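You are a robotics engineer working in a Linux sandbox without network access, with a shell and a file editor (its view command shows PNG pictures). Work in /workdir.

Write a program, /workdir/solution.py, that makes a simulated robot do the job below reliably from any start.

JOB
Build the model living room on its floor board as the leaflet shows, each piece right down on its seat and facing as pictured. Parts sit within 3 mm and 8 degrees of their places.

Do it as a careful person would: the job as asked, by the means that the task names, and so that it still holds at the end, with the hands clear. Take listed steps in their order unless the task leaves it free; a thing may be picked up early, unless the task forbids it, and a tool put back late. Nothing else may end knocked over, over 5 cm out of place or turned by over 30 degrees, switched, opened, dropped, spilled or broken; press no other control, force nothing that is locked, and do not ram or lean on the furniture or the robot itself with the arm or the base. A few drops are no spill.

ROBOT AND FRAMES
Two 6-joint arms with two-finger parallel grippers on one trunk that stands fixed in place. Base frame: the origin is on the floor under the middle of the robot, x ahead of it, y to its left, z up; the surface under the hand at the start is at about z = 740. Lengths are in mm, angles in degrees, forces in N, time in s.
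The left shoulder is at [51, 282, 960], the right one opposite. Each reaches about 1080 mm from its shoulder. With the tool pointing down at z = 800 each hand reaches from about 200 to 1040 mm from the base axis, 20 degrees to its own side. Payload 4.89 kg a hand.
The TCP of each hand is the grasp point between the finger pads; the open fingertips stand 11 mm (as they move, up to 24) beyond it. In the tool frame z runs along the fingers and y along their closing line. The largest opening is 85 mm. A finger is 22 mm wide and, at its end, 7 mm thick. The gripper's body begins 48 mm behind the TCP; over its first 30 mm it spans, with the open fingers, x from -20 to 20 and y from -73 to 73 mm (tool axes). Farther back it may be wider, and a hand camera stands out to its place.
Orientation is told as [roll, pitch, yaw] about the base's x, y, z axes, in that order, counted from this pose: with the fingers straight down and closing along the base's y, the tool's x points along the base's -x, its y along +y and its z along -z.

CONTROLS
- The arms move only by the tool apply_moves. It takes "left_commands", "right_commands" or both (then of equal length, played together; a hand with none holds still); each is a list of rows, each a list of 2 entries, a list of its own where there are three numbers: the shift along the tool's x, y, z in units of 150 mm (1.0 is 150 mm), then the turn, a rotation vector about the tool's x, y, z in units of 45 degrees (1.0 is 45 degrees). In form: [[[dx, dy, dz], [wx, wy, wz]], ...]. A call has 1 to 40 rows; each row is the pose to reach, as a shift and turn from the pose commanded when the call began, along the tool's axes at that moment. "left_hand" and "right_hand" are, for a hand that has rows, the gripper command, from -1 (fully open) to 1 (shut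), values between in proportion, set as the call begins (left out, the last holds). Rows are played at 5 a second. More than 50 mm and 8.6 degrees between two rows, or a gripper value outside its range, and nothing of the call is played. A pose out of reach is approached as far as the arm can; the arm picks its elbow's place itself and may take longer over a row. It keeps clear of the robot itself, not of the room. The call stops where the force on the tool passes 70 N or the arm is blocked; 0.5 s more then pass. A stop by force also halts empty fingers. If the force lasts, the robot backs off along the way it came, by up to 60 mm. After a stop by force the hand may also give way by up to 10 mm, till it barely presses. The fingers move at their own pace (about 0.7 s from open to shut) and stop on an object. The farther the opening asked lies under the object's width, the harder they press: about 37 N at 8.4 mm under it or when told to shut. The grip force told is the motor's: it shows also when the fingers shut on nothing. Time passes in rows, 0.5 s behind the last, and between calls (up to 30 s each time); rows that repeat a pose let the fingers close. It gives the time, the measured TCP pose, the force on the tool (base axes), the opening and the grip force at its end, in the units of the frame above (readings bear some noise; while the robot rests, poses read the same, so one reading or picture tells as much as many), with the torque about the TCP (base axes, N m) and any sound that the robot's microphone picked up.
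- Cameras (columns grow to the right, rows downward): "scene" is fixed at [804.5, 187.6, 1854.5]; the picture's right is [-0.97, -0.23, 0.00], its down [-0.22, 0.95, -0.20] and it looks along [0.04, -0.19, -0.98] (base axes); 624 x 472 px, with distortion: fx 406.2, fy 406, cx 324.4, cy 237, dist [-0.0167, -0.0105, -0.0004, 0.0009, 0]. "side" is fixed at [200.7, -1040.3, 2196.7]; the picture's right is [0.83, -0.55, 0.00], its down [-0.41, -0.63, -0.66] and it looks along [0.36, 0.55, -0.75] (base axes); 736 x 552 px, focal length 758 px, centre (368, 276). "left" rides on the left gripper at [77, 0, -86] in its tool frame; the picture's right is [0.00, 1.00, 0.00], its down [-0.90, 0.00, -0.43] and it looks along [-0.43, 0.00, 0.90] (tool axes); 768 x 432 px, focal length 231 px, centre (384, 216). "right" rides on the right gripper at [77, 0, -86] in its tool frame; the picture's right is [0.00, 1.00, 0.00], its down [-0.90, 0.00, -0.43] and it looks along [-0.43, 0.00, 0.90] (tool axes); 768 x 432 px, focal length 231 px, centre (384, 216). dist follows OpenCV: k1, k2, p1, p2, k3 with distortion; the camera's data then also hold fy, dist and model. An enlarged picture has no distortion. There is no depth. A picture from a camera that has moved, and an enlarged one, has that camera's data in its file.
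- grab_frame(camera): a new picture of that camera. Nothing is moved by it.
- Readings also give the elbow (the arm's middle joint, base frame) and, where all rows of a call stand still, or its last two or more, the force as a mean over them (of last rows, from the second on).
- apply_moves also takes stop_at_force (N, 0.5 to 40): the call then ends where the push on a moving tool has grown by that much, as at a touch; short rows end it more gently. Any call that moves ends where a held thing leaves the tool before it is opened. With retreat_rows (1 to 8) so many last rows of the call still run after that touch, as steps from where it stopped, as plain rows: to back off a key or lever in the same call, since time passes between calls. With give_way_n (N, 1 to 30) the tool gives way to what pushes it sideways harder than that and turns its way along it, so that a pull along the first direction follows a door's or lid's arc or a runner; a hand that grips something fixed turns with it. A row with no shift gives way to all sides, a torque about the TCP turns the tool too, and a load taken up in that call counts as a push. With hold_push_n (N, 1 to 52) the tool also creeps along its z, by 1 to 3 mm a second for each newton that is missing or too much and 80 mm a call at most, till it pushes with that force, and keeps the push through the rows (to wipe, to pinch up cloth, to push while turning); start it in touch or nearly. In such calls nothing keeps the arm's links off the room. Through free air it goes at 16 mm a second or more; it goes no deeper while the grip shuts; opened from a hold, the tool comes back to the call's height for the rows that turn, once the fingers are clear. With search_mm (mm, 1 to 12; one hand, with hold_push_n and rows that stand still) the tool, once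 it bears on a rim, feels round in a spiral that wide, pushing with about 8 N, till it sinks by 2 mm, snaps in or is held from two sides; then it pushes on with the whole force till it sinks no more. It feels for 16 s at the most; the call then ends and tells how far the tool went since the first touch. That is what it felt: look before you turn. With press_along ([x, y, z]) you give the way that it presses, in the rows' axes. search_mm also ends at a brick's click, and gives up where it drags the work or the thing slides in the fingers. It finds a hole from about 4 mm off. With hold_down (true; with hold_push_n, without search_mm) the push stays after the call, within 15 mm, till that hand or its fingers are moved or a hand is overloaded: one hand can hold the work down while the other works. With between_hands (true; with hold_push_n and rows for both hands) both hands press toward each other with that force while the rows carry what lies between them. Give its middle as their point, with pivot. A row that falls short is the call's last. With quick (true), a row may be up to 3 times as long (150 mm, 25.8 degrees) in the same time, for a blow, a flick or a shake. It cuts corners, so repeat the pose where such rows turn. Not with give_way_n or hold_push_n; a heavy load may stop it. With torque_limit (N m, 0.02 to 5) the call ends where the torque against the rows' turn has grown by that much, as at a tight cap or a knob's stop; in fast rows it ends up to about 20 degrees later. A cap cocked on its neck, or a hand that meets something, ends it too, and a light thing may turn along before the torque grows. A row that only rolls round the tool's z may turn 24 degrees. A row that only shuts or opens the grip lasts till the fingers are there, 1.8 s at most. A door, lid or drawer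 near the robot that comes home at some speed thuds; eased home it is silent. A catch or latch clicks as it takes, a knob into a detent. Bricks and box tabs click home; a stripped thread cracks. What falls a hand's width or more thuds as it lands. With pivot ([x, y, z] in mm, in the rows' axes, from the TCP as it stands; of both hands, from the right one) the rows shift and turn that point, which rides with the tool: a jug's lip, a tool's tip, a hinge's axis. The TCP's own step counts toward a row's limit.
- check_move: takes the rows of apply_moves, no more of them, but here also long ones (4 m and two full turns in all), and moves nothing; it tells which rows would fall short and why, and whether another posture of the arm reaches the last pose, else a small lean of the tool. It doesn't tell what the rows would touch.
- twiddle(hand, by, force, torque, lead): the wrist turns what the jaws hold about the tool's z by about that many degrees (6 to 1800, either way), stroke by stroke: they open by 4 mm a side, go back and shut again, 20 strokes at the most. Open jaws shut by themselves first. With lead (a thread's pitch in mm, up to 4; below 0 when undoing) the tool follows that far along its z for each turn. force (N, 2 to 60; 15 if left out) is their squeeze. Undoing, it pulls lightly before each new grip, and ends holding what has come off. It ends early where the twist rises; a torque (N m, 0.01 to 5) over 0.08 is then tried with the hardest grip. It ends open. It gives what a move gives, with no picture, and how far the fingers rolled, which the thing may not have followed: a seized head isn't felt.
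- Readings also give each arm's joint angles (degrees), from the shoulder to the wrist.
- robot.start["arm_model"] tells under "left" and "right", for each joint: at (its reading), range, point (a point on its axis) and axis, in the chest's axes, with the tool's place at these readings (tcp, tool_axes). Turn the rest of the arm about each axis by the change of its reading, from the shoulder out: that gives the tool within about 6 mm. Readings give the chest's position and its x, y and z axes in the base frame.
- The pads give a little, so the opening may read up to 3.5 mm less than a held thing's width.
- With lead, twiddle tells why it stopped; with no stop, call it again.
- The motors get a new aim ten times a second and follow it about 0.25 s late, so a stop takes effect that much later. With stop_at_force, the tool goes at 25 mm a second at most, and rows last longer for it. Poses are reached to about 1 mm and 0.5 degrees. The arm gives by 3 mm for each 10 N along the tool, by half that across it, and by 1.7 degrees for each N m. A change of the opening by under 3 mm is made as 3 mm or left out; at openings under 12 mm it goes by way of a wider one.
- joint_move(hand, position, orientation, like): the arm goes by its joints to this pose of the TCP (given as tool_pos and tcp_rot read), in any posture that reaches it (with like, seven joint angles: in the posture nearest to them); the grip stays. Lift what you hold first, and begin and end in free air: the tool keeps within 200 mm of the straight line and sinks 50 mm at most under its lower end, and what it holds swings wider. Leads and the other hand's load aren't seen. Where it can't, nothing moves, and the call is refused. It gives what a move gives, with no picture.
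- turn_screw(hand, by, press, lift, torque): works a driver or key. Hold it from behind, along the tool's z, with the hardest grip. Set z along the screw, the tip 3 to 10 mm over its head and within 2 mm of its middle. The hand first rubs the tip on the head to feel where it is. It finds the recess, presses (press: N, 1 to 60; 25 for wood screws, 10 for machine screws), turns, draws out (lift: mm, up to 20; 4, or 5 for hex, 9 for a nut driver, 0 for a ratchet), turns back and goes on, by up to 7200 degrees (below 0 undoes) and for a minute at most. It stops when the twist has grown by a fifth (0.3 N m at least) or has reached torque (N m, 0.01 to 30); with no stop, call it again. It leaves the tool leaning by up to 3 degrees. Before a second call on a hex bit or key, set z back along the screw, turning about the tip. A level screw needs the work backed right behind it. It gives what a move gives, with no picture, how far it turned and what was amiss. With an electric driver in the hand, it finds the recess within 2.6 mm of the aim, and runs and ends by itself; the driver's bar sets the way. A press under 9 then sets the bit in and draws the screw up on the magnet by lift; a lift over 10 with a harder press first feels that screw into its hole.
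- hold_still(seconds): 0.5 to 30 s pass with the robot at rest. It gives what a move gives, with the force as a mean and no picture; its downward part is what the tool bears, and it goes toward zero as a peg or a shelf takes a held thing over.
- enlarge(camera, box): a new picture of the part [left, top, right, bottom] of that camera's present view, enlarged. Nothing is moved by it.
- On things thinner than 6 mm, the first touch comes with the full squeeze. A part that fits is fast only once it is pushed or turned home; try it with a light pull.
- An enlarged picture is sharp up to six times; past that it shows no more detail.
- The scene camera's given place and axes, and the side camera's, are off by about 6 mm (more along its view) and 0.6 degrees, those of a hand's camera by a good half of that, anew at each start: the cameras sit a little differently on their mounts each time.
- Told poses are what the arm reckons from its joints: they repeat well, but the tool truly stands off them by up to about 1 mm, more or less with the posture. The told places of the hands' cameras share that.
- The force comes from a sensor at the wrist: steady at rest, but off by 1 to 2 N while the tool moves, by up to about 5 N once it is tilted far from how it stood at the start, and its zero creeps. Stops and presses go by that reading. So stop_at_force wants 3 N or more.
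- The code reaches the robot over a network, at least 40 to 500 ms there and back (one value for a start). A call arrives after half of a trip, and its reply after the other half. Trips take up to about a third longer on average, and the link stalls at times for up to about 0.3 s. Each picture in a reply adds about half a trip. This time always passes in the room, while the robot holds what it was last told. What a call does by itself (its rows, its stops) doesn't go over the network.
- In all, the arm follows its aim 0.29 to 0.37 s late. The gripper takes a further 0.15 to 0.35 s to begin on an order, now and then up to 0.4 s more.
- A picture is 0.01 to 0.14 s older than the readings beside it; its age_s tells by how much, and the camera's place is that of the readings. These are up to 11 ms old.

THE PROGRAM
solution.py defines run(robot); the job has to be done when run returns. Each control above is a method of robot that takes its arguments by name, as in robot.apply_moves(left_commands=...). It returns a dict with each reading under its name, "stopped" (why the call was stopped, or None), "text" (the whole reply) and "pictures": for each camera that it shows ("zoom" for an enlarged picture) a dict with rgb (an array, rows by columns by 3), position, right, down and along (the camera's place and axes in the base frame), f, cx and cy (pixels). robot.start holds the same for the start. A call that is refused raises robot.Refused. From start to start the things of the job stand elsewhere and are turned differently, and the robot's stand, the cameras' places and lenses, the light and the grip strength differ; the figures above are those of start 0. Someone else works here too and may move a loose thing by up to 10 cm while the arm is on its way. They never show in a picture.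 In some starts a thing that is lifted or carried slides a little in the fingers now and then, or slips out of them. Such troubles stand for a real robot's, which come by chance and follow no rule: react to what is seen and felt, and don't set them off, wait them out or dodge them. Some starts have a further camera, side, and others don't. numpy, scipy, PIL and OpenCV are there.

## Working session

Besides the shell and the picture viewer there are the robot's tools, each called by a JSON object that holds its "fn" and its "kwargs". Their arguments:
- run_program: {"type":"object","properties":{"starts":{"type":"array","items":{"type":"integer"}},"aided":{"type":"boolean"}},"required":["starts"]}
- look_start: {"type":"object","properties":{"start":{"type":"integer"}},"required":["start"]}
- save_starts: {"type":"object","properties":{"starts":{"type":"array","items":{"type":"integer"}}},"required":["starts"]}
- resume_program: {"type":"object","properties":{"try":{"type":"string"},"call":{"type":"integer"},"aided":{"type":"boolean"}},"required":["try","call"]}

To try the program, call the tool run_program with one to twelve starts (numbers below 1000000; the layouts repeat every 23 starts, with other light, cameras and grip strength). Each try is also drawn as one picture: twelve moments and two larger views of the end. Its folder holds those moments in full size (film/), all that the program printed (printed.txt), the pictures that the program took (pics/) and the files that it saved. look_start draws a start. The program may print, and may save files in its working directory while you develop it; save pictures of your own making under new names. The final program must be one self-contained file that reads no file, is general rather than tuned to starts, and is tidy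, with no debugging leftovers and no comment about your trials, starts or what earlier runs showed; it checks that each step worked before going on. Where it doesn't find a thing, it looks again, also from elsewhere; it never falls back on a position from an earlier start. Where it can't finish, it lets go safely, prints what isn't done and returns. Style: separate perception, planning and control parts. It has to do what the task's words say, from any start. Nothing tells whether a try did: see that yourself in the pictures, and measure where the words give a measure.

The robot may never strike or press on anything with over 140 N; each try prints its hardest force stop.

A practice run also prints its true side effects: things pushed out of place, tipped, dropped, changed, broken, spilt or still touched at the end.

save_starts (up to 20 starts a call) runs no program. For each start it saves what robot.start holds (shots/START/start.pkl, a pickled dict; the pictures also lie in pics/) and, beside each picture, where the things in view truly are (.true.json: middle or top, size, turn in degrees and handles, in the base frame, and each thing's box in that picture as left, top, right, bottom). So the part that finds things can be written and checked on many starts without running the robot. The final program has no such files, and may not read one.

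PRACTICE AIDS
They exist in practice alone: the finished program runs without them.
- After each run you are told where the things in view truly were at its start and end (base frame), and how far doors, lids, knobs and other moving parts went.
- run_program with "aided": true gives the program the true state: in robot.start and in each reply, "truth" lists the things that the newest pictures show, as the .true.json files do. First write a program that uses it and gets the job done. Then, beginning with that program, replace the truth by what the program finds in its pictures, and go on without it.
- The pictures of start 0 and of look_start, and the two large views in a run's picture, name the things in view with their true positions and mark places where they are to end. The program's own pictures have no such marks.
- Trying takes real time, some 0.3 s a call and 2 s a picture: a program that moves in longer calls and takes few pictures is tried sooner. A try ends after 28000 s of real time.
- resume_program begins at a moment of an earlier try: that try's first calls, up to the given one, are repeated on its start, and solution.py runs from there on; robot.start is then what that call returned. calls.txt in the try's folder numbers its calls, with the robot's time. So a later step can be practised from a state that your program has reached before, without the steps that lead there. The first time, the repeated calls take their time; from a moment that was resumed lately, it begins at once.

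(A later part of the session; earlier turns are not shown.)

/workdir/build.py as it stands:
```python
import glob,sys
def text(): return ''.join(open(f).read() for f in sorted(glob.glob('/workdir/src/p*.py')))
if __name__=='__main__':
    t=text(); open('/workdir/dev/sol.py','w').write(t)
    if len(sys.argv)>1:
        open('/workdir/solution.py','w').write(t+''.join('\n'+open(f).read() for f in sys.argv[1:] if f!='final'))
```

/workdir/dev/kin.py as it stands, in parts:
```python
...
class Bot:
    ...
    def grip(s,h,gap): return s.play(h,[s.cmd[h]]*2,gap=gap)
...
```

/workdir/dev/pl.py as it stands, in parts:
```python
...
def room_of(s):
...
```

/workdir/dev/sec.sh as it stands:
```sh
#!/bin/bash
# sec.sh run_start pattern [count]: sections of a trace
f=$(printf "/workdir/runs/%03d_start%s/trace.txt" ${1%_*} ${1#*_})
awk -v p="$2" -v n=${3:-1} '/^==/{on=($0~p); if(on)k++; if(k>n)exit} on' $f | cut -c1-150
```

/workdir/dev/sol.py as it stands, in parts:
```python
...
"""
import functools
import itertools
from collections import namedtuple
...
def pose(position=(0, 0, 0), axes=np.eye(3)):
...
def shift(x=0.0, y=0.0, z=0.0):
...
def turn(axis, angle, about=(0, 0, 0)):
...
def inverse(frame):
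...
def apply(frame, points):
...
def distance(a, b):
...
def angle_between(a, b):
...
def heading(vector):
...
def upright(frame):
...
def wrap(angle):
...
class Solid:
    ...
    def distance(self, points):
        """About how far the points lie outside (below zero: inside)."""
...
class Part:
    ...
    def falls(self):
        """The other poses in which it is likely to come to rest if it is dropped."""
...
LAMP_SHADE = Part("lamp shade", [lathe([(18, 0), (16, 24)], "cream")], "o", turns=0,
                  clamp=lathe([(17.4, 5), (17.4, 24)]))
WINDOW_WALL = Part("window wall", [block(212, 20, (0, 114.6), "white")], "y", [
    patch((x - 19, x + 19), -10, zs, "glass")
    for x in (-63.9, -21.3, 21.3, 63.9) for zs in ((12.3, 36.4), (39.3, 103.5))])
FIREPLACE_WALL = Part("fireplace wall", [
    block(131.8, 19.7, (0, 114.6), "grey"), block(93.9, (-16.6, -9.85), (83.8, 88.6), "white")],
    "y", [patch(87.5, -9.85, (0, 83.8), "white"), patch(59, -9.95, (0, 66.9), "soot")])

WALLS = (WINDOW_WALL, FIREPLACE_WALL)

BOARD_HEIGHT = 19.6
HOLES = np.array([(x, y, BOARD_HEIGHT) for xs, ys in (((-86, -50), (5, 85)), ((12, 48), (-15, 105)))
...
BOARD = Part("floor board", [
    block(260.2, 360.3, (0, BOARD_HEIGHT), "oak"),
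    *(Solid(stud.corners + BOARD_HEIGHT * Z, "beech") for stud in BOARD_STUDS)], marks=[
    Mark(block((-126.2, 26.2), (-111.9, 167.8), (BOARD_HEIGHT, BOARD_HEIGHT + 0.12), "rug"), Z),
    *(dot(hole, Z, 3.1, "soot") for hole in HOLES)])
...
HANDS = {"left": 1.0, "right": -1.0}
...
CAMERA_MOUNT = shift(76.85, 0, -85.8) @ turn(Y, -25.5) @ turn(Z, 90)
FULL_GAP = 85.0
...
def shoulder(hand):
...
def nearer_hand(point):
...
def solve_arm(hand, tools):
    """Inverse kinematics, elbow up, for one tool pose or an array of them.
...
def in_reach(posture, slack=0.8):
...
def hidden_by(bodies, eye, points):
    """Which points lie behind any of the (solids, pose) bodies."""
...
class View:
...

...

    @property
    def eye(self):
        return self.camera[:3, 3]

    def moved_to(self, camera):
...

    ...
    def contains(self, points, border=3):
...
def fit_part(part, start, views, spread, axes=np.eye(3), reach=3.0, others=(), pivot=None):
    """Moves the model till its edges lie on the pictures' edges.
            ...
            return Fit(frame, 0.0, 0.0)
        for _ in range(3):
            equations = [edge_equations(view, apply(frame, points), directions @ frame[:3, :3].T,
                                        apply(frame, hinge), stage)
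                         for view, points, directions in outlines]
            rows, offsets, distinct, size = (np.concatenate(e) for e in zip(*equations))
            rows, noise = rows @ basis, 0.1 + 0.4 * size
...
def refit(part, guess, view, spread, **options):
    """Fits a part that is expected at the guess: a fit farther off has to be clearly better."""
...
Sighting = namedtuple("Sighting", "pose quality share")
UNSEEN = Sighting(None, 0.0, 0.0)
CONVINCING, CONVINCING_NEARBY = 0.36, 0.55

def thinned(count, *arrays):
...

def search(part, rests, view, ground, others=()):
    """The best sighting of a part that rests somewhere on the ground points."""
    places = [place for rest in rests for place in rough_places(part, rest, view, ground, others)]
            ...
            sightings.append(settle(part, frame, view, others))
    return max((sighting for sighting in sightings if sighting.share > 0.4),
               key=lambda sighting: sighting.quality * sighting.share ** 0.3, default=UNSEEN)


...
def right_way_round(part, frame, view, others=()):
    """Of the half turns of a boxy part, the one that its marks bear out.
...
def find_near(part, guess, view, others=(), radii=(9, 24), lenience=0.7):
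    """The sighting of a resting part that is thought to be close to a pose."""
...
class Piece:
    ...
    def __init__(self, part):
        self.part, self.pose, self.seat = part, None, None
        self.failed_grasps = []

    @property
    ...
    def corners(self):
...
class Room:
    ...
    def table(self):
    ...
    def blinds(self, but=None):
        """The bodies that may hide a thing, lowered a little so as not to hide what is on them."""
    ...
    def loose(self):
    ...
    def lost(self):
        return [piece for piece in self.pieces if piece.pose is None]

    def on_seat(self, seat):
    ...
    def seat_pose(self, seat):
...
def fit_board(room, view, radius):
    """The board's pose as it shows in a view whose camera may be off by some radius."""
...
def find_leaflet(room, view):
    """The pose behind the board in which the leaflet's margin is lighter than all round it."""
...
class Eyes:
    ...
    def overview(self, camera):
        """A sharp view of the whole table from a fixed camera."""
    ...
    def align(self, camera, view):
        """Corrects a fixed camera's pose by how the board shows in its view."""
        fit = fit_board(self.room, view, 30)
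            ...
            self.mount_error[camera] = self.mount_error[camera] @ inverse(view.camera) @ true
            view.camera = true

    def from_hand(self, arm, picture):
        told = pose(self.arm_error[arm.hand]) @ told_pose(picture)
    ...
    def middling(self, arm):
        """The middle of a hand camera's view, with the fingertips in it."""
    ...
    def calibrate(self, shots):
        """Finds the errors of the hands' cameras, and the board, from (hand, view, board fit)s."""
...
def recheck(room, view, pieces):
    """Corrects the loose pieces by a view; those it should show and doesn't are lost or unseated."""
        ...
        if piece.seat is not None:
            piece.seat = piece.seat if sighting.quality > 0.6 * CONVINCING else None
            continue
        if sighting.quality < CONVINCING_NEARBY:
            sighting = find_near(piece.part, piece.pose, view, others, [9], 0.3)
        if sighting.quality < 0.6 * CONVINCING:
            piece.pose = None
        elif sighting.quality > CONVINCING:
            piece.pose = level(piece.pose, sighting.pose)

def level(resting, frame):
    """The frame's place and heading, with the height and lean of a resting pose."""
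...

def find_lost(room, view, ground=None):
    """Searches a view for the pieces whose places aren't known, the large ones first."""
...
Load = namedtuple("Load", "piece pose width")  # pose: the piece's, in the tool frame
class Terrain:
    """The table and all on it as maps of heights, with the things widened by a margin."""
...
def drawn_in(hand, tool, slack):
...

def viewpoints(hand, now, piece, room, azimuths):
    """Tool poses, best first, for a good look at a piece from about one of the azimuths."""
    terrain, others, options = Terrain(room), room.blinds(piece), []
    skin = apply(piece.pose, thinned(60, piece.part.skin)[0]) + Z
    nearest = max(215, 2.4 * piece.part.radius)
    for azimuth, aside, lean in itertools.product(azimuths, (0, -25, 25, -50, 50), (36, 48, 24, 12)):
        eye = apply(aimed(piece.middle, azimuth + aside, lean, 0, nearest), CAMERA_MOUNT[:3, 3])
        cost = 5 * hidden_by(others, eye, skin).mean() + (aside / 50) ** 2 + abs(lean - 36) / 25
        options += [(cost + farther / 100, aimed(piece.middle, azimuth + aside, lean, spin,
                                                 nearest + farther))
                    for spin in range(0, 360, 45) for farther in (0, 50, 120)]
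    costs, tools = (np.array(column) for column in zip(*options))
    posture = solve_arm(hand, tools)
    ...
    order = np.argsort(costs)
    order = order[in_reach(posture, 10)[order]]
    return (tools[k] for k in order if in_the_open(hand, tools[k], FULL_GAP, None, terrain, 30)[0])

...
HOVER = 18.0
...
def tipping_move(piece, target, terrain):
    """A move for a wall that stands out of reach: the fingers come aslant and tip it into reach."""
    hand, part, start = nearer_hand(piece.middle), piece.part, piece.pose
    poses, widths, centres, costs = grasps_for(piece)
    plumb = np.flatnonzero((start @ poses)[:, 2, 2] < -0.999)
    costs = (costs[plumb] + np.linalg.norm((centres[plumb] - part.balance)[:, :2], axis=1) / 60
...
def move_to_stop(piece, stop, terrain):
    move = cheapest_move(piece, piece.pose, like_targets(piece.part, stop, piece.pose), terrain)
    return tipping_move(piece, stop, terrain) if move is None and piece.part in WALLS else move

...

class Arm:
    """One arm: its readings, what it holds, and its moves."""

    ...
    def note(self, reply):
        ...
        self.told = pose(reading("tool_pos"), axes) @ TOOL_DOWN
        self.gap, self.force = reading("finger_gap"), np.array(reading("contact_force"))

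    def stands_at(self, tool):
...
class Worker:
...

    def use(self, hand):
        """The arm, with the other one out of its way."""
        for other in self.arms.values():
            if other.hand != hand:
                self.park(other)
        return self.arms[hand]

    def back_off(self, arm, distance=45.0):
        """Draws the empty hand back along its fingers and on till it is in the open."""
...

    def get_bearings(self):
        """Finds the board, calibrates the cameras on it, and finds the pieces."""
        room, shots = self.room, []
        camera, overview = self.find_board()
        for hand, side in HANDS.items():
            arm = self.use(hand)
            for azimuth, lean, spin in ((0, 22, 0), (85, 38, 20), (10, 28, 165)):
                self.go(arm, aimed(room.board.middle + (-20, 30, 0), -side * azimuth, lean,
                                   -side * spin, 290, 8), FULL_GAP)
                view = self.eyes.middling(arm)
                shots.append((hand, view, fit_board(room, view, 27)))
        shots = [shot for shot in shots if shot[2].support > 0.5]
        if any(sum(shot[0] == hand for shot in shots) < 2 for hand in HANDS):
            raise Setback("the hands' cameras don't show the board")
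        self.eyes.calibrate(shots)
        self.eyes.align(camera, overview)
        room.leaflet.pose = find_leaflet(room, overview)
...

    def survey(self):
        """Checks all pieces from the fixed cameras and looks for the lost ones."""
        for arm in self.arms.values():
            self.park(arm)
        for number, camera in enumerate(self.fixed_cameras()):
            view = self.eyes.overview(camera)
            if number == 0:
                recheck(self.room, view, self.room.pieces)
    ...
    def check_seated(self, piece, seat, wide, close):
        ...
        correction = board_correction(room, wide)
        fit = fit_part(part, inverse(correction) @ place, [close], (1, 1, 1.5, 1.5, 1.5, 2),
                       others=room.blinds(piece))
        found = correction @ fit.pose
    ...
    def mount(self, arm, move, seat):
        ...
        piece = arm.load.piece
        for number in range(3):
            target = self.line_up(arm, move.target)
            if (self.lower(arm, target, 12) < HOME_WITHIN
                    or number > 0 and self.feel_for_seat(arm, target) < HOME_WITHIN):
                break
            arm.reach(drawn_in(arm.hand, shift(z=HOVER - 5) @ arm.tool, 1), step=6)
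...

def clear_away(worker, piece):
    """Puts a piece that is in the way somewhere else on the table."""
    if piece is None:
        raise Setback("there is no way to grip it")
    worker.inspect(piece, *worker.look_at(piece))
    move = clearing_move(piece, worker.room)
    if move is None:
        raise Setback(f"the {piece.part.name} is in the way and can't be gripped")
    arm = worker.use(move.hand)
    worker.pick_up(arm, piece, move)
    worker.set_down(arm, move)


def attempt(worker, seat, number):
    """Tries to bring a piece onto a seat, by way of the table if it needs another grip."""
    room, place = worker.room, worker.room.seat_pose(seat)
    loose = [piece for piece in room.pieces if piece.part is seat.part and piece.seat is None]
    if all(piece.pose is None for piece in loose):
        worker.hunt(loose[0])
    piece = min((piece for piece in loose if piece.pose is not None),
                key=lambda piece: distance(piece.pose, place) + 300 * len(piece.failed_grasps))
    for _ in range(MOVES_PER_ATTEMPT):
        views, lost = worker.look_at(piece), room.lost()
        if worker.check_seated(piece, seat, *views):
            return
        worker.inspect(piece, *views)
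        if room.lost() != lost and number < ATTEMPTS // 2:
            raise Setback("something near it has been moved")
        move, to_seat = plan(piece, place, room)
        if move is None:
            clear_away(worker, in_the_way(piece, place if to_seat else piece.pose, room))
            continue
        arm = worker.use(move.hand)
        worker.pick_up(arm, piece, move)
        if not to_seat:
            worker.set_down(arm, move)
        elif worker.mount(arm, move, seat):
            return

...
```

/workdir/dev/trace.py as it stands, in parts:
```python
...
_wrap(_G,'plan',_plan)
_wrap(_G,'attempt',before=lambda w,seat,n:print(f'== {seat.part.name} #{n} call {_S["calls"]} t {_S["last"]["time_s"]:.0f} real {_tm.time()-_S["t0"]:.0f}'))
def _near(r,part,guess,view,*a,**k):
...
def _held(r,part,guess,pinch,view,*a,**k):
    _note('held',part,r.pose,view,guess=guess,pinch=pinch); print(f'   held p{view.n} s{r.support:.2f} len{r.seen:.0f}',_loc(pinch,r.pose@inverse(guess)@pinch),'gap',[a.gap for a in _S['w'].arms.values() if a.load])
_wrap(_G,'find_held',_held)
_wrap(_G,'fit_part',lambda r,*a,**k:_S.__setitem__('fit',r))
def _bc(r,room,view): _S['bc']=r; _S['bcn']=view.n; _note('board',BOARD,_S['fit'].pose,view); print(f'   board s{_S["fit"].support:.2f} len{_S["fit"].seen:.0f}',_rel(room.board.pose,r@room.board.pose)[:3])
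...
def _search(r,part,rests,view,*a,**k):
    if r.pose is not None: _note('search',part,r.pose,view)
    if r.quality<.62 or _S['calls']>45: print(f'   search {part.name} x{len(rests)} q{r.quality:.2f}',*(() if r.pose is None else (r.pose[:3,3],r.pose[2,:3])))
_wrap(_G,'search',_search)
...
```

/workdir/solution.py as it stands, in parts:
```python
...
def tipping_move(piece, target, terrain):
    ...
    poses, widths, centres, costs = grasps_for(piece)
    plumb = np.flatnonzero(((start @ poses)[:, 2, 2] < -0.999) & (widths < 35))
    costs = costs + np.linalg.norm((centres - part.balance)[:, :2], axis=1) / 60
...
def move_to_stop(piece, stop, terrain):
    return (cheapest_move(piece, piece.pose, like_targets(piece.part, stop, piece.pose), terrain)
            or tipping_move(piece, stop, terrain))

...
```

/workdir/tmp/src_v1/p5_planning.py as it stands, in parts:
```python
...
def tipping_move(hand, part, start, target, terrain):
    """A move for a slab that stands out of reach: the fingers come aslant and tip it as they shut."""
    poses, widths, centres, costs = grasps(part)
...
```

```bash
cd /workdir && cat > tmp/e1.py <<'EOF'
from ed import *
sub('p5','''    move = cheapest_move(piece, piece.pose, like_targets(piece.part, stop, piece.pose), terrain)
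    return tipping_move(piece, stop, terrain) if move is None and piece.part in WALLS else move''',
'''    return (cheapest_move(piece, piece.pose, like_targets(piece.part, stop, piece.pose), terrain)
            or tipping_move(piece, stop, terrain))''',
'''    plumb = np.flatnonzero((start @ poses)[:, 2, 2] < -0.999)''','''    plumb = np.flatnonzero(((start @ poses)[:, 2, 2] < -0.999) & (widths < 35))''',
'A move for a wall that','A move for a slab that')
EOF
PYTHONPATH=. python3 tmp/e1.py; python3 build.py; cat > dev/t1.py <<'EOF'
from pl import *
for s in range(23):
  r=room_of(s); out=f'{s}'
  for p in r.pieces:
    if p.part in WALLS:
        hand=nearer_hand(p.middle); d=p.middle-shoulder(hand)
        out+=f' | {p.part.name[:4]} {p.pose[:2,3].round()} d{np.hypot(*d[:2]):.0f} face{wrap(heading(p.pose[:3,1])-heading(d)):.0f}'
        for q in r.pieces:
            q.keep=q.pose
            if q.part not in WALLS: q.pose=None
        T=Terrain(r,p); m=tipping_move(p,shift(700,400*HANDS[hand],740)@turn(Z,-90),T)
        for q in r.pieces: q.pose=q.keep
        out+=f' skew{angle_between(m.take,p.pose@m.grasp):.0f} lean{2*len(m.tipping)-2}' if m else ' NONE'
  print(out,flush=True)
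EOF
cd dev; python3 t1.py; cat ../tmp/regs.txt
```

```text
0 | fire [1094. -387.] d1032 face-26 skew30 lean22 | wind [1062.  296.] d1010 face17 skew24 lean16
1 | fire [1072. -387.] d1010 face18 skew26 lean18 | wind [1043.  231.] d1001 face14 skew22 lean16
2 | fire [1077. -311.] d1020 face-2 skew26 lean18 | wind [1029.  244.] d985 face1 skew18 lean12
3 | fire [1037. -360.] d976 face-3 skew16 lean12 | wind [1035.  234.] d993 face5 skew20 lean14
4 | fire [1118. -383.] d1056 face-0 NONE | wind [1027.  179.] d997 face14 skew20 lean14
5 | fire [1057. -363.] d996 face-4 skew20 lean14 | wind [1036.  289.] d985 face-2 skew18 lean12
6 | fire [1071. -420.] d1008 face-28 skew28 lean20 | wind [1074.  252.] d1028 face-11 skew28 lean20
7 | fire [1040. -389.] d978 face-5 skew16 lean12 | wind [1041.  318.] d986 face12 skew18 lean12
8 | fire [1110. -375.] d1048 face-5 NONE | wind [1051.  295.] d999 face-15 skew20 lean14
9 | fire [1041. -402.] d978 face-1 skew16 lean12 | wind [1089.  294.] d1037 face-24 skew32 lean22
10 | fire [1092. -405.] d1029 face-13 skew30 lean22 | wind [1023.  312.] d969 face0 skew14 lean10
11 | fire [1071. -406.] d1008 face25 skew26 lean18 | wind [1059.  245.] d1014 face-4 skew24 lean18
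12 | fire [1074. -406.] d1011 face-14 skew26 lean18 | wind [1087.  256.] d1040 face34 skew38 lean26
13 | fire [1051. -340.] d991 face-3 skew20 lean14 | wind [1046.  198.] d1011 face7 skew24 lean16
14 | fire [1072. -405.] d1009 face-24 skew26 lean18 | wind [1030.  321.] d975 face16 skew14 lean10
15 | fire [1101. -373.] d1039 face-15 skew30 lean22 | wind [1092.  268.] d1043 face-1 skew32 lean22
16 | fire [1087. -373.] d1025 face17 skew30 lean20 | wind [1076.  259.] d1029 face7 skew28 lean20
17 | fire [1083. -384.] d1021 face-19 skew28 lean20 | wind [1030.  134.] d1011 face13 skew24 lean16
18 | fire [1066. -420.] d1003 face7 skew22 lean16 | wind [1074.  271.] d1025 face37 skew32 lean22
19 | fire [1081. -329.] d1022 face-2 skew28 lean20 | wind [1044.  226.] d1003 face12 skew22 lean16
20 | fire [1077. -364.] d1016 face16 skew26 lean18 | wind [1035.  173.] d1006 face10 skew22 lean16
21 | fire [1088. -297.] d1032 face-7 skew30 lean22 | wind [1120.  370.] d1061 face8 skew38 lean26
22 | fire [1058. -408.] d995 face-6 skew20 lean14 | wind [1030.  271.] d981 face1 skew16 lean12
11_40 board 0.81 will 49/45/56(94s) fill 73/23/23(44s) sose 74/10/29(12s) sird 90 sock 94/20/22 cole 99(20s) land 43 arir 79 seon 92/18/52 tree 67/16/0 trnk 88 sorm 89/0/38 sile 78 pofe 58 178s
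11_44 board 0.76 will 80/45/47(68s) fill 78/19/20(37s) sose 71/7/22(9s) sird 90 sock 89/24/22 cole 98(17s) land 64 arir 67 seon 91/22/44 tree 80 trnk 75 sorm 86/33/48 sile 81 pofe 56 141s
```

```bash
cd /workdir && cat > tmp/e1.py <<'EOF'
from ed import *
redef('p5','tipping_move','''
def tipping_move(piece, target, terrain):
    """A move for a slab that stands out of reach: the fingers come aslant and tip it into reach."""
    hand, part, start = nearer_hand(piece.middle), piece.part, piece.pose
    poses, widths, centres, costs = grasps_for(piece)
    plumb = np.flatnonzero(((start @ poses)[:, 2, 2] < -0.999) & (widths < 35))
    releases, snug = elbow_room(hand, target @ poses[plumb], widths[plumb], terrain, True)
    costs = (costs[plumb] + np.linalg.norm((centres[plumb] - part.balance)[:, :2], axis=1) / 60
             + posture_costs(hand, target @ poses[plumb]) + snug
             + (solve_arm(hand, start @ poses[plumb]).slack / 90) ** 2)
    for cost, k, release in sorted(zip(costs, plumb, releases)):
        stages = (np.isfinite(cost) and fits_hand(part, poses[k], widths[k])
                  and tipping_stages(hand, piece, poses[k], widths[k], terrain))
        if stages:
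            take, span = stages[0]
            opening, tight = elbow_room(hand, take[None], np.array([span]), terrain, False)
            if np.isfinite(tight) and fits_hand(part, inverse(start) @ take, span, 1.5):
                return Move(hand, poses[k], widths[k], take, opening[0], target, release, cost, stages)
    return None
''')
EOF
PYTHONPATH=. python3 tmp/e1.py; python3 build.py; cd dev; sed -i "s/lean{2\*len(m.tipping)-2}'/lean{2*len(m.tipping)-2} tip{apply(m.grasp,24.4*Z).round()[::2]} {time.time()-t:.0f}s'/; s/T=Terrain(r,p); m=/t=time.time(); T=Terrain(r,p); m=/; s/range(23)/(0,4,8,10,12,15,16,21)/" t1.py; python3 t1.py; cat ../tmp/regs.txt
```

```text
0 | fire [1094. -387.] d1032 face-26 skew30 lean22 tip[24. 93.] 1s | wind [1062.  296.] d1010 face17 skew24 lean16 tip[-12.  87.] 2s
4 | fire [1118. -383.] d1056 face-0 skew38 lean26 tip[60. 96.] 1s | wind [1027.  179.] d997 face14 skew20 lean14 tip[-12.  87.] 0s
8 | fire [1110. -375.] d1048 face-5 skew34 lean22 tip[60. 96.] 1s | wind [1051.  295.] d999 face-15 skew20 lean14 tip[12. 87.] 0s
10 | fire [1092. -405.] d1029 face-13 skew30 lean22 tip[ 0. 93.] 0s | wind [1023.  312.] d969 face0 skew14 lean10 tip[12. 87.] 0s
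12 | fire [1074. -406.] d1011 face-14 skew26 lean18 tip[ 0. 93.] 0s | wind [1087.  256.] d1040 face34 skew38 lean26 tip[-16.  84.] 0s
15 | fire [1101. -373.] d1039 face-15 skew30 lean22 tip[36. 93.] 0s | wind [1092.  268.] d1043 face-1 skew32 lean22 tip[12. 87.] 0s
16 | fire [1087. -373.] d1025 face17 skew30 lean20 tip[ 0. 93.] 0s | wind [1076.  259.] d1029 face7 skew28 lean20 tip[-12.  87.] 0s
21 | fire [1088. -297.] d1032 face-7 skew30 lean22 tip[ 0. 93.] 0s | wind [1120.  370.] d1061 face8 skew38 lean26 tip[-12.  87.] 0s
11_40 board 0.81 will 49/45/56(94s) fill 73/23/23(44s) sose 74/10/29(12s) sird 90 sock 94/20/22 cole 99(20s) land 43 arir 79 seon 92/18/52 tree 67/16/0 trnk 88 sorm 89/0/38 sile 78 pofe 58 178s
11_44 board 0.76 will 80/45/47(68s) fill 78/19/20(37s) sose 71/7/22(9s) sird 90 sock 89/24/22 cole 98(17s) land 64 arir 67 seon 91/22/44 tree 80 trnk 75 sorm 86/33/48 sile 81 pofe 56 141s
```

```bash
cd /workdir && cat > tmp/e1.py <<'EOF'
from ed import *
redef('p5','move_to_stop','''
def rocked(piece, lean):
    """The pose into which fingers that come a little aslant rock a piece as they shut."""
    frame = leant(piece.pose, lean)
    sunk = piece.corners[:, 2].min() - apply(frame, piece.part.hull.corners)[:, 2].min()
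    return shift(z=sunk) @ frame


def move_to_stop(piece, stop, terrain):
    """A move of an upright piece to a place on the table, or None."""
    targets = like_targets(piece.part, stop, piece.pose)
    return (cheapest_move(piece, piece.pose, targets, terrain)
            or tipping_move(piece, stop, terrain)
            or cheapest_move(piece, rocked(piece, 2.5), targets, terrain)
            or cheapest_move(piece, rocked(piece, 5), targets, terrain))
''')
EOF
PYTHONPATH=. python3 tmp/e1.py; python3 build.py; cd dev; timeout 500 python3 pl.py 3 1 6 2>&1 | cut -c1-190; cat ../tmp/regs.txt | tail -1; sh sec.sh 11_26 "sofa arm" 1
```

```text
start 3 52s 
  seat cushion CLEAR window wall [656. 257.] l w20 o46/31 tilt0 tip[-12.    0.   87.3] skew20 lean0 sl12/299 j6 -94/-88 c1.2 pull23 span28 n8 10s
  seat cushion [626.  47.] l w42 o54/53 tilt0 tip[-19.5   0.    3.4] skew5 lean0 sl5/261 j6 93/110 c5.4 rows 18 4s
  sideboard [ 626. -343.] r w32 o38/43 tilt0 tip[ 0.   0.  58.8] skew2 lean0 sl30/350 j6 -95/-6 c5.0 rows 15 13s
  fireplace wall [ 746. -493.] r w20 o43/31 tilt0 tip[ 0.   0.  93.3] skew16 lean0 sl8/224 j6 84/73 c1.0 pull20 span25 n7 rows 13 2s
start 1 35s 
  seat cushion [776. 223.] l w59 o77/70 tilt0 tip[-0.  -0.   3.4] skew0 lean0 sl97/185 j6 -18/-40 c2.4 rows 3 7s
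  seat cushion  r w42 o60/50 tilt5 tip[19.5  0.   3.4] skew0 lean0 sl6/36 j6 -12/-78 c5.6 rows 12 2s
  seat cushion [866. 223.] l w59 o77/70 tilt0 tip[-0.  -0.   3.4] skew0 lean0 sl42/97 j6 3/4 c2.1 rows 2 4s
  sofa back CLEAR window wall [806. 283.] l w20 o47/31 tilt0 tip[-12.    0.   87.3] skew22 lean0 sl11/159 j6 -84/-91 c1.3 pull26 span29 n9 10s
  sofa back [656. 223.] l w14 o35/25 tilt0 tip[ 0.   0.  10.4] skew6 lean0 sl4/301 j6 -98/-84 c0.3 pull3 span17 n4 rows 21 1s
  fireplace wall [ 866. -527.] r w20 o45/31 tilt0 tip[ 0.   0.  93.3] skew26 lean0 sl10/102 j6 64/73 c1.7 pull29 span27 n10 rows 8 1s
start 6 23s 
  seat cushion [745. 225.] l w59 o77/70 tilt0 tip[-0.  -0.   3.4] skew0 lean0 sl116/216 j6 2/5 c2.2 rows 4 4s
  seat cushion [745. 225.] l w59 o77/70 tilt0 tip[-0.  -0.   3.4] skew0 lean0 sl38/216 j6 11/5 c2.2 rows 7 4s
  sofa back [865. 255.] l w14 o34/25 tilt0 tip[ 0.   0.  10.4] skew4 lean0 sl11/104 j6 -96/-88 c0.3 pull2 span16 n3 rows 6 1s
  window wall [865. 285.] l w20 o48/31 tilt0 tip[12.   0.  87.3] skew28 lean0 sl8/97 j6 72/91 c2.0 pull32 span30 n11 rows 9 1s
11_24 board 0.76 will 57/46/37(80s) fill 77/34/30(38s) sose 66/9/19(12s) sird 79 sock 87/21/26 cole 94(20s) land 57 arir 65 seon 95/16/75 tree 73 trnk 82 sorm 87/53/75 sile 84 pofe 47 161s
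== sofa arm #0 call 139 t 262 real 598
   near p80 sofa arm q0.84 sh0.71 [-6.2  1.4 -0.2]
   no plan [971.9 153.5 740.3] [-0.0  0.0  1.0]
   near p82 seat cushion q0.98 sh0.49 [-0.3  0.2 -0.1]
sofa arm: the seat cushion is in the way and can't be gripped
```

```bash
cd /workdir/dev && head -30 ../runs/011_start26/trace.txt | cut -c1-150; python3 rv.py 11_26:80 82 && echo ok
```

```text
   search floor board x1 q0.52 [860.2 -80.2 739.7] [-0.0  0.0  1.0]
cal [0.9, 0.86, 0.88, 0.92, 0.92, 0.91] [ 0.0 -2.6 -0.3 -0.2  0.0  0.1] [ 3.4 -2.6 -5.1  0.2  0.3  0.1] [ 0.1  0.4 -0.1] [864.9 -74.4 740.3   0.0   0.
   search window wall x1 q0.58 [1035.3  234.8  740.2] [-0.0 -0.0  1.0]
   search pouffe x1 q0.54 [ 822.7 -310.0  740.3] [ 0.0 -0.0  1.0]
   search window wall x1 q0.58 [1035.3  234.8  740.2] [-0.0 -0.0  1.0]
   search window wall x2 q0.61 [732.4 -12.8 769.9] [-0.0  1.0  0.0]
   search pouffe x1 q0.54 [ 822.7 -310.0  740.3] [ 0.0 -0.0  1.0]
   search pouffe x3 q0.42 [ 821.4 -306.2  771.0] [-0.0  0.0 -1.0]
== pouffe #0 call 25 t 48 real 378
   near p18 pouffe q0.97 sh1.00 [ 0.1  0.7 -0.0]
   plan [ 822.8 -309.3]  r w40 o58/51 tilt0 tip[0.0 0.0 6.1] skew0 lean0 sl156/40 c0.5
   near p20 pouffe q0.95 sh1.00 [ 0.3  0.3 -0.0]
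   held p21 s0.93 len107 [ 0.0  0.0  0.1 -0.0 -0.2  0.0] gap [38.8]
   held p22 s1.00 len107 [-0.0 -0.1  0.2 -0.0 -0.3 -0.0] gap [38.8]
   held p23 s1.00 len107 [ 0.3 -0.0 -0.6 -0.2  0.6  0.2] gap [38.8]
   board s0.96 len1220 [ 0.1  0.3 -0.2]
   lower 0.9 off [ 0.5 -0.3  0.9 -0.2 -0.1  0.0] F [-0.4  0.1  1.2]
   board s0.84 len1668 [-0.0  0.1 -0.4]
   SEATED True p25 s1.00 len174 [ 0.1  0.5  0.4 -0.1 -0.0  0.0]
== coffee table #0 call 43 t 104 real 422
   near p27 coffee table q0.99 sh1.00 [-0.1 -0.2 -0.0]
   plan [ 670.6 -284.2]  l w52 o70/63 tilt10 tip[-3.0  0.0 26.5] skew0 lean0 sl31/82 c0.9
   near p29 coffee table q0.99 sh1.00 [0.5 0.4 0.0]
   held p30 s0.92 len333 [-0.1 -0.0  0.3  0.1 -0.3 -0.1] gap [52.1]
   held p31 s0.94 len335 [-0.4  0.0  0.7  0.0  0.1  0.0] gap [52.1]
   held p32 s0.95 len335 [ 0.1 -0.1 -0.1 -0.2  0.0  0.1] gap [52.1]
   board s0.88 len1478 [-0.0 -0.1 -0.1]
   lower -0.5 off [ 0.3  0.5 -0.5 -0.0 -0.2 -0.1] F [-0.6 -0.2  1.5]
   board s0.92 len1860 [-0.2 -0.1  0.0]
   SEATED True p34 s1.00 len343 [ 0.1  0.3 -0.2  0.0 -0.1 -0.1]
ok
```

View /workdir/tmp/a.png

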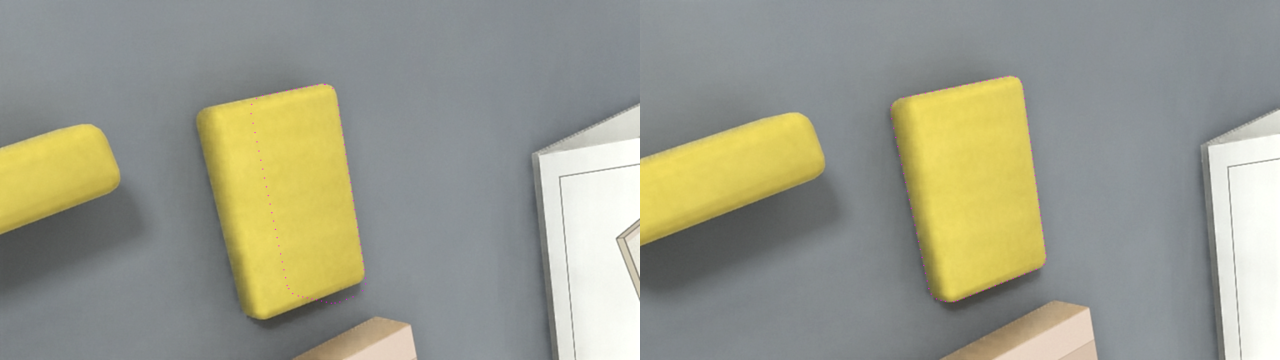

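```bash
cd /workdir/dev && python3 odd.py 11 | grep -v "held\|board s" | cut -c1-130 | head -70
```

```text
## 011_start24
  sofa base #0 | lower 5.7 off [ 0.1 -0.0 5.7 0.4 0.1 0.2] F [-0.6 -0.7 1.5]
  sofa base #0 | lower 5.6 off [ 0.4 0.5 5.6 0.4 -0.3 0.5] F [-0.6 0.0 1.3]
  sofa base #0 | FEEL 0.5 off [-0.0 -1.2 0.5 0.2 0.0 0.4] F [-0.6 0.3 2.0]
  window wall #0 | SEATED False p203 s0.93 len2368 [ 0.3 1.3 5.4 -0.5 -0.5 0.4]
## 011_start26
  lamp shade #0 | text: heard: crash
## 011_start29
  sofa arm #0 | lower -7.8 off [ 0.1 -0.0 -7.8 -0.2 -0.1 -0.1] F [-1.0 0.6 1.0]
  window wall #0 | SEATED False p231 s0.99 len2095 [-0.2 -0.4 4.0 -0.8 -0.2 0.1]
## 011_start32
  coffee table #0 | lower 4.2 off [ 0.5 -1.0 4.2 -0.7 -0.1 -0.3] F [0.1 0.3 0.8]
  fireplace wall #0 | lower 6.0 off [ 0.7 -0.2 6.0 0.3 -0.5 -0.2] F [0.6 0.4 0.8]
  fireplace wall #0 | lower 6.0 off [ 0.2 0.4 6.0 0.2 -0.5 -0.2] F [0.4 0.8 0.6]
  fireplace wall #0 | FEEL 0.0 off [-2.1 1.1 0.0 0.6 -1.2 0.1] F [0.2 0.1 1.5]
  window wall #0 | lower 5.0 off [ 0.1 -0.4 5.0 -0.3 -0.1 0.2] F [0.9 2.9 0.4]
## 011_start40
  sofa back #0 | lower 2.4 off [-0.8 -0.6 2.4 -0.0 0.2 0.3] F [-1.0 -1.2 1.8]
  sofa back #0 | lower 1.9 off [-0.3 -0.6 1.9 0.1 -0.2 0.2] F [-0.7 -0.9 2.7]
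  sofa back #0 | SEATED True p204 s0.99 len293 [ 0.2 -0.1 1.7 0.1 -0.3 0.2]
  lamp shade #0 | text: heard: crash
## 011_start44
  sofa arm #0 | SEATED False p74 s0.85 len187 [-0.2 -2.2 0.6 -5.1 0.5 0.2]
  lamp shade #0 | text: heard: crash
```

```bash
cd /workdir && cat > tmp/e1.py <<'EOF'
from ed import *
redef('p5','rocked','''
def rocked(piece, lean):
    """The pose into which fingers that come a little aslant rock a piece as they shut."""
    frame = turn(Y, -lean, piece.middle + piece.part.size[2] / 3 * Z) @ piece.pose
    sunk = piece.corners[:, 2].min() - apply(frame, piece.part.hull.corners)[:, 2].min()
    return shift(z=sunk) @ frame
''')
sub('p5','''    order = order[in_reach(posture, 10)[order]]
''','''    unseen = max((other.part.size[2] + 45 for other in room.lost()), default=0)
    order = order[(in_reach(posture, 10) & (tools[:, 2, 3] > room.table + unseen))[order]]
''',
'''def viewpoints(hand, now, piece, room, azimuths):
    """Tool poses, best first, for a good look at a piece from about one of the azimuths."""
    terrain, others, options = Terrain(room), room.blinds(piece), []
    skin = apply(piece.pose, thinned(60, piece.part.skin)[0]) + Z
    nearest = max(215, 2.4 * piece.part.radius)
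    for azimuth, aside, lean in itertools.product(azimuths, (0, -25, 25, -50, 50), (36, 48, 24, 12)):
        eye = apply(aimed(piece.middle, azimuth + aside, lean, 0, nearest), CAMERA_MOUNT[:3, 3])
        cost = 5 * hidden_by(others, eye, skin).mean() + (aside / 50) ** 2 + abs(lean - 36) / 25
        options += [(cost + farther / 100, aimed(piece.middle, azimuth + aside, lean, spin,
                                                 nearest + farther))
                    for spin in range(0, 360, 45) for farther in (0, 50, 120)]
''','''def viewpoints(hand, now, piece, frame, room):
    """Tool poses, best first, for a good look at a piece that is thought to be in a pose.

    They keep the hand higher than any piece whose place isn't known.
    """
    terrain, others, options = Terrain(room), room.blinds(piece), []
    middle, skin = apply(frame, piece.part.middle), apply(frame, thinned(60, piece.part.skin)[0]) + Z
    nearest = max(215, 2.4 * piece.part.radius)
    sides = {heading(middle - shoulder(hand)): 0}
    if piece.part.marks and abs(frame[2, 1]) < 0.7:
        sides = {heading(frame[:3, 1]): 0, heading(-frame[:3, 1]): 1}
    for azimuth, aside, lean in itertools.product(sides, (0, -25, 25, -50, 50), (36, 48, 24, 12)):
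        eye = apply(aimed(middle, azimuth + aside, lean, 0, nearest), CAMERA_MOUNT[:3, 3])
        cost = (sides[azimuth] + 5 * hidden_by(others, eye, skin).mean() + (aside / 50) ** 2
                + abs(lean - 36) / 25)
        options += [(cost + farther / 100, aimed(middle, azimuth + aside, lean, spin, nearest + farther))
                    for spin in range(0, 360, 45) for farther in (0, 50, 120)]
''')
sub('p4a','''UNSEEN = Sighting(None, 0.0, 0.0)
CONVINCING, CONVINCING_NEARBY = 0.36, 0.55''','''POSSIBLE, LIKELY, SURE = 0.25, 0.55, 0.64''',
'''def search(part, rests, view, ground, others=()):
    """The best sighting of a part that rests somewhere on the ground points."""''',
'''def clashes(part, frame, others):
    """Whether the part, in this pose, would reach into another body."""
    inside = np.zeros(len(part.skin), bool)
    for solids, place in others:
        middle, skin = (apply(inverse(place) @ frame, points) for points in (part.middle, part.skin))
        for solid in solids:
            if np.linalg.norm(middle - solid.middle) < part.radius + solid.radius:
                inside |= solid.distance(skin) < -2.5
    return inside.mean() > 0.04


def search(part, rests, view, ground, others=()):
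    """The sightings, best first, of a part that rests somewhere on the ground points."""''',
'''    return max((sighting for sighting in sightings if sighting.share > 0.4),
               key=lambda sighting: sighting.quality * sighting.share ** 0.3, default=UNSEEN)''',
'''    return sorted((sighting for sighting in sightings if sighting.quality > POSSIBLE
                   and sighting.share > 0.4 and not clashes(part, sighting.pose, others)),
                  key=lambda sighting: -sighting.quality * sighting.share ** 0.3)''')
redef('p4b','find_lost','')
sub('p4b','''            piece.seat = piece.seat if sighting.quality > 0.6 * CONVINCING else None
            continue
        if sighting.quality < CONVINCING_NEARBY:
            sighting = find_near(piece.part, piece.pose, view, others, [9], 0.3)
        if sighting.quality < 0.6 * CONVINCING:
            piece.pose = None
        elif sighting.quality > CONVINCING:
''','''            piece.seat = piece.seat if sighting.quality > POSSIBLE else None
            continue
        if sighting.quality < LIKELY:
            sighting = find_near(piece.part, piece.pose, view, others, [9], 0.3)
        if sighting.quality < POSSIBLE:
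            piece.pose = None
        elif sighting.quality > LIKELY:
''','''        return [piece for piece in self.pieces if piece.pose is None]
''','''        """The pieces whose places aren't known, the large ones first."""
        return sorted((piece for piece in self.pieces if piece.pose is None),
                      key=lambda piece: -piece.part.radius)
''')
sub('p6','''class Arm:
''','''class Unseen(Setback):
    """A piece doesn't show where it was thought to be."""


class Arm:
''','''        self.gap, self.force = reading("finger_gap"), np.array(reading("contact_force"))
''','''        self.gap, self.squeeze = reading("finger_gap"), reading("grip_force")
        self.force = np.array(reading("contact_force"))
''','''    @property
    def empty(self):
        return self.gap < 1.5
''','''    def grip(self, width, gently):
        """Shuts the fingers on a thing; gently: no farther than it takes to hold it."""
        for gap in (width - 3, width - 6) if gently else (0, 0):
            self.set_gap(gap)
            if self.squeeze > 5:
                return

    @property
    def empty(self):
        return self.gap < 1.5 or self.squeeze < 1.5
''')
redef('p6','Worker.find_board','''
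    def overviews(self):
        """A view of the whole table from each fixed camera, with the arms out of the way."""
        for camera in ("scene", "side"):
            if camera in self.eyes.lenses:
                self.use(None)
                yield camera, self.eyes.overview(camera)

    def further_views(self):
        """Views for what the first overview doesn't show: from the side, then from the hands."""
        if "side" in self.eyes.lenses:
            self.use(None)
            yield self.eyes.align("side", self.eyes.overview("side"))
        for (hand, side), aside, azimuth in itertools.product(HANDS.items(), (330, 60), (0, 50)):
            arm = self.use(hand)
            self.go(arm, aimed(self.room.board.middle + side * aside * Y, -side * azimuth, 30, 0, 420),
                    FULL_GAP)
            yield self.eyes.wide(arm)

    def board_shots(self):
        """Three (hand, view, fit)s of the board from each hand, or none if it doesn't show."""
        room, shots = self.room, []
        for hand, side in HANDS.items():
            arm = self.use(hand)
            for azimuth, lean, spin in ((0, 22, 0), (85, 38, 20), (10, 28, 165)):
                self.go(arm, aimed(room.board.middle + (-20, 30, 0), -side * azimuth, lean,
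                                   -side * spin, 290, 8), FULL_GAP)
                view = self.eyes.middling(arm)
                fit = fit_board(room, view, 27)
                if fit.support > 0.5:
                    shots.append((hand, view, fit))
            if sum(shot[0] == hand for shot in shots) < 2:
                return []
        return shots
''')
redef('p6','Worker.fixed_cameras','')
redef('p6','Worker.get_bearings','''
    def get_bearings(self):
        """Finds the board, calibrates the cameras on it, and finds the pieces."""
        room = self.room
        for camera, view in itertools.chain(self.overviews(), self.overviews()):
            for board in search(BOARD, [np.eye(4)], view, room.ground(8))[:1]:
                room.board.pose = board.pose
                room.leaflet.pose = find_leaflet(room, view)
                shots = self.board_shots()
                if shots:
                    self.eyes.calibrate(shots)
                    room.leaflet.pose = find_leaflet(room, self.eyes.align(camera, view))
                    return self.track_down(view)
                room.board.pose = None
        raise Setback("the floor board isn't to be seen")
''')
redef('p6','Worker.survey','''
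    def survey(self):
        """Checks all pieces from above and looks for those that aren't where they were."""
        view = next(self.overviews())[1]
        recheck(self.room, view, self.room.pieces)
        self.track_down(view)
''')
redef('p6','Worker.hunt','''
    def track_down(self, first_view):
        """Searches one view after another for the lost pieces: upright, and then fallen."""
        room = self.room
        for view in itertools.chain([first_view], self.further_views()):
            ground = room.ground(3)
            ground = ground[view.contains(ground)]
            for fallen in (False, True):
                for piece in room.lost():
                    rests = piece.part.falls() if fallen else [np.eye(4)]
                    self.follow_up(piece, search(piece.part, rests, view, ground, room.blinds()))
            if not room.lost():
                return

    def follow_up(self, piece, sightings):
        """Takes a sure sighting as it is, and has a close look at doubtful ones."""
        for sighting in sightings[:3]:
            if sighting.quality > SURE and upright(sighting.pose):
                piece.pose = sighting.pose
                return
            with contextlib.suppress(Unseen):
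                self.inspect(piece, sighting.pose, *self.look_at(piece, sighting.pose))
                return
''')
redef('p6','Worker.look_at','''
    def look_at(self, piece, frame):
        """Takes a wide and a close view, with a hand's camera, of where a piece is thought to be."""
        arm = self.use(nearer_hand(frame[:3, 3]))
        place = next(viewpoints(arm.hand, arm.tool, piece, frame, self.room), None)
        if place is None:
            raise Unseen("there is no place to see it from")
        self.go(arm, place, FULL_GAP)
        wide = self.eyes.wide(arm)
        return wide, self.eyes.close(arm, wide, apply(frame, piece.part.hull.corners), 20)
''')
redef('p6','Worker.inspect','''
    def inspect(self, piece, frame, wide, close):
        """Measures a loose piece, thought to be near a pose, and its neighbours from close by."""
        room, part = self.room, piece.part
        recheck(room, wide, [other for other in room.loose()
                             if other is not piece and distance(other.pose, frame) < 220])
        others = room.blinds(piece)
        sighting = find_near(part, frame, close, others)
        if sighting.quality < LIKELY or clashes(part, sighting.pose, others):
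            piece.pose = None
            raise Unseen("it isn't where it was")
        piece.pose = right_way_round(part, level(frame, sighting.pose), close, others)
''')
redef('p6','Worker.use','''
    def use(self, hand):
        """Parks every arm but the given one, and gives that."""
        for arm in self.arms.values():
            if arm.hand != hand and distance(arm.tool, arm.home) > 20:
                self.go(arm, arm.home, FULL_GAP)
        return self.arms.get(hand)
''')
redef('p6','Worker.park','')
sub('p6','''        fit = fit_part(part, inverse(correction) @ place, [close], (1, 1, 1.5, 1.5, 1.5, 2),
                       others=room.blinds(piece))''','''        fit = refit(part, inverse(correction) @ place, close, (1, 1, 1.5, 1.5, 1.5, 2),
                    others=room.blinds(piece))''')
redef('p6','Worker.pick_up','''
    def close_in(self, arm, piece, move):
        """Brings the open fingers round a piece; gives the pose before, and the piece's drift."""
        room = self.room
        ready = stand_off(arm.hand, move.take, move.opening, Terrain(room), 30)
        self.go(arm, ready, move.opening)
        close = self.eyes.close(arm, self.eyes.wide(arm), piece.corners, 12)
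        sighting = find_near(piece.part, piece.pose, close, room.blinds(piece), (6, 24))
        drift = level(piece.pose, sighting.pose) @ inverse(piece.pose)
        if (sighting.quality < 0.8 * LIKELY
                or np.linalg.norm(apply(drift, piece.middle) - piece.middle) > 4):
            piece.pose = None
            raise Setback("it has been moved")
        nudge = pose(apply(drift, move.take[:3, 3]) - move.take[:3, 3])
        if arm.through(*(drawn_in(arm.hand, nudge @ tool, 1) for tool in (ready, move.take)),
                       step=5, stop_at_force=5):
            self.give_up(arm, piece, move, ready, "the fingers met something on their way to it")
        return ready, nudge

    def give_up(self, arm, piece, move, ready, reason):
        """Draws the fingers back from a grasp that has failed."""
        arm.set_gap(move.opening)
        arm.through(ready)
        piece.failed_grasps.append(move.grasp)
        piece.pose = None
        raise Setback(reason)

    def pick_up(self, arm, piece, move):
        ready, nudge = self.close_in(arm, piece, move)
        stages, jammed = [drawn_in(arm.hand, nudge @ tool, 1) for tool, _ in move.tipping], False
        if stages:
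            arm.set_gap(move.tipping[0][1] + 5)
            jammed = arm.through(*stages, step=4, stop_at_force=10)
        if not jammed:
            arm.grip(move.width, gently=piece.part in FRAIL)
        if arm.empty or not -5 < arm.gap - move.width < (9 if stages else 4):
            if stages:
                arm.set_gap(move.tipping[0][1] + 5)
                arm.through(stages[0], step=3, stop_at_force=15)
            self.give_up(arm, piece, move, ready, "the fingers didn't shut on it")
        arm.load = Load(piece, inverse(move.grasp), move.width)
        arm.reach(drawn_in(arm.hand, shift(z=HOVER) @ arm.tool, 2), step=9)
        self.measure_load(arm, False)
''')
sub('p6','''        for number in range(3):
            target = self.line_up(arm, move.target)
            if (self.lower(arm, target, 12) < HOME_WITHIN
                    or number > 0 and self.feel_for_seat(arm, target) < HOME_WITHIN):
''','''        for _ in range(3):
            target = self.line_up(arm, move.target)
            if (self.lower(arm, target, 12) < HOME_WITHIN
                    or self.feel_for_seat(arm, target) < HOME_WITHIN):
''')
sub('p2','''WALLS = (WINDOW_WALL, FIREPLACE_WALL)
''','''WALLS = (WINDOW_WALL, FIREPLACE_WALL)
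FRAIL = (LAMP_SHADE,)
''')
sub('p1','import functools\n','import contextlib\nimport functools\n')
sub('p4b','''        """Corrects a fixed camera's pose by how the board shows in its view."""''','''        """Corrects a fixed camera's pose by how the board shows in its view; gives that view."""''',
'''            view.camera = true
''','''            view.camera = true
        return view
''')
redef('p7','clear_away','''
def clear_away(worker, piece):
    """Puts a piece that is in the way somewhere else on the table."""
    if piece is None:
        raise Setback("there is no way to grip it")
    worker.inspect(piece, piece.pose, *worker.look_at(piece, piece.pose))
    move = clearing_move(piece, worker.room)
    if move is None:
        raise Setback(f"the {piece.part.name} is in the way and can't be gripped")
    arm = worker.use(move.hand)
    worker.pick_up(arm, piece, move)
    worker.set_down(arm, move)


def piece_for(seat, room):
    """Of the loose pieces that fit a seat, the one that is nearest and has given least trouble."""
    pieces = [piece for piece in room.loose() if piece.part is seat.part]
    if not pieces:
        raise Setback("it isn't to be seen")
    return min(pieces, key=lambda piece: distance(piece.pose, room.seat_pose(seat))
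               * 4 ** (piece.attempts // 2))
''')
redef('p7','attempt','''
def attempt(worker, seat, number):
    """Tries to bring a piece onto a seat, by way of the table if it needs another grip."""
    room, place, piece = worker.room, worker.room.seat_pose(seat), piece_for(seat, worker.room)
    piece.attempts += 1
    for _ in range(MOVES_PER_ATTEMPT):
        views, lost = worker.look_at(piece, piece.pose), room.lost()
        if worker.check_seated(piece, seat, *views):
            return
        worker.inspect(piece, piece.pose, *views)
        if room.lost() != lost and number < ATTEMPTS // 2:
            raise Setback("something near it has been moved")
        move, to_seat = plan(piece, place, room)
        if move is None:
            clear_away(worker, in_the_way(piece, place if to_seat else piece.pose, room))
        else:
            arm = worker.use(move.hand)
            worker.pick_up(arm, piece, move)
            if not to_seat:
                worker.set_down(arm, move)
            elif worker.mount(arm, move, seat):
                return
        if piece.pose is None:
            raise Setback("it has been moved")
''')
sub('p4b','''        self.failed_grasps = []
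''','''        self.attempts, self.failed_grasps = 0, []
''')
sub('/workdir/dev/trace.py','''    if r.pose is not None: _note('search',part,r.pose,view)
    if r.quality<.62 or _S['calls']>45: print(f'   search {part.name} x{len(rests)} q{r.quality:.2f}',*(() if r.pose is None else (r.pose[:3,3],r.pose[2,:3])))''',
'''    if r: _note('search',part,r[0].pose,view)
    if not r or r[0].quality<SURE or _S.get('begun'): print(f'   search p{view.n} {part.name} x{len(rests)}',*(f'q{s.quality:.2f} {s.pose[:3,3]} {s.pose[2,:3]}' for s in r[:2]))''',
'''_wrap(_G,'attempt',before=lambda w,seat,n:print(''','''_wrap(_G,'attempt',before=lambda w,seat,n:_S.__setitem__('begun',1) or print(''',
'''_wrap(_G,'fit_part',lambda r,*a,**k:_S.__setitem__('fit',r))''','''for _f in('fit_part','refit'): _wrap(_G,_f,lambda r,*a,**k:_S.__setitem__('fit',r))''',
'''[a.gap for a in _S['w'].arms.values() if a.load]''','''[(a.gap,round(a.squeeze)) for a in _S['w'].arms.values() if a.load]''')
EOF
PYTHONPATH=. python3 tmp/e1.py; python3 build.py dev/trace.py; grep -n "CONVINCING\|UNSEEN\|find_lost\|\.park\|hunt" src/*; cat > dev/lint.py <<'EOF'
import ast,builtins,sys,re
src=open('/workdir/dev/sol.py').read(); t=ast.parse(src)
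top=set()
for n in ast.walk(t):
    if isinstance(n,(ast.FunctionDef,ast.ClassDef)): top.add(n.name)
    elif isinstance(n,ast.alias): top.add((n.asname or n.name).split('.')[0])
glob={n.id for s in t.body if isinstance(s,ast.Assign) for tg in s.targets for n in ast.walk(tg) if isinstance(n,ast.Name)}
def check(f):
    st={n.id for n in ast.walk(f) if isinstance(n,ast.Name) and isinstance(n.ctx,ast.Store)}|{n.arg for n in ast.walk(f) if isinstance(n,ast.arg)}|{n.name for n in ast.walk(f) if isinstance(n,ast.ExceptHandler)}
    ld={n.id for n in ast.walk(f) if isinstance(n,ast.Name) and isinstance(n.ctx,ast.Load)}
    u=ld-st-top-glob-set(dir(builtins)); v=st-ld-{'_','self',None}
    sh=st&({s.name for s in t.body if hasattr(s,'name')})
    if u or v or (sh and '-s' in sys.argv): print(f.name,'undefined',u,'unused',v,'shadows',sh)
for s in t.body:
    for f in ([s] if isinstance(s,ast.FunctionDef) else s.body if isinstance(s,ast.ClassDef) else []):
        if isinstance(f,ast.FunctionDef): check(f)
attrs={n.attr for n in ast.walk(t) if isinstance(n,ast.Attribute) and isinstance(n.ctx,ast.Store)}
used={n.id for n in ast.walk(t) if isinstance(n,ast.Name) and isinstance(n.ctx,ast.Load)}|{n.attr for n in ast.walk(t) if isinstance(n,ast.Attribute) and isinstance(n.ctx,ast.Load)}
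print('never used:',(top|glob|attrs)-used-{'__init__','run'})
print('long lines',sum(len(l)>100 for l in src.split('\n')),'lines',src.count('\n'))
EOF
python3 dev/lint.py
```

```text
never used: {'on_level', 'wrap', 'ndimage'}
long lines 22 lines 2201
```

```bash
cd /workdir && PYTHONPATH=. python3 -c "
from ed import *
sub('p6','        if arm.empty or not -5','        if jammed or arm.empty or not -5')
sub('p1','from scipy import ndimage\n','')
" && python3 build.py dev/trace.py && python3 -c "import ast;ast.parse(open('solution.py').read())"
```

```text
(no output)
```

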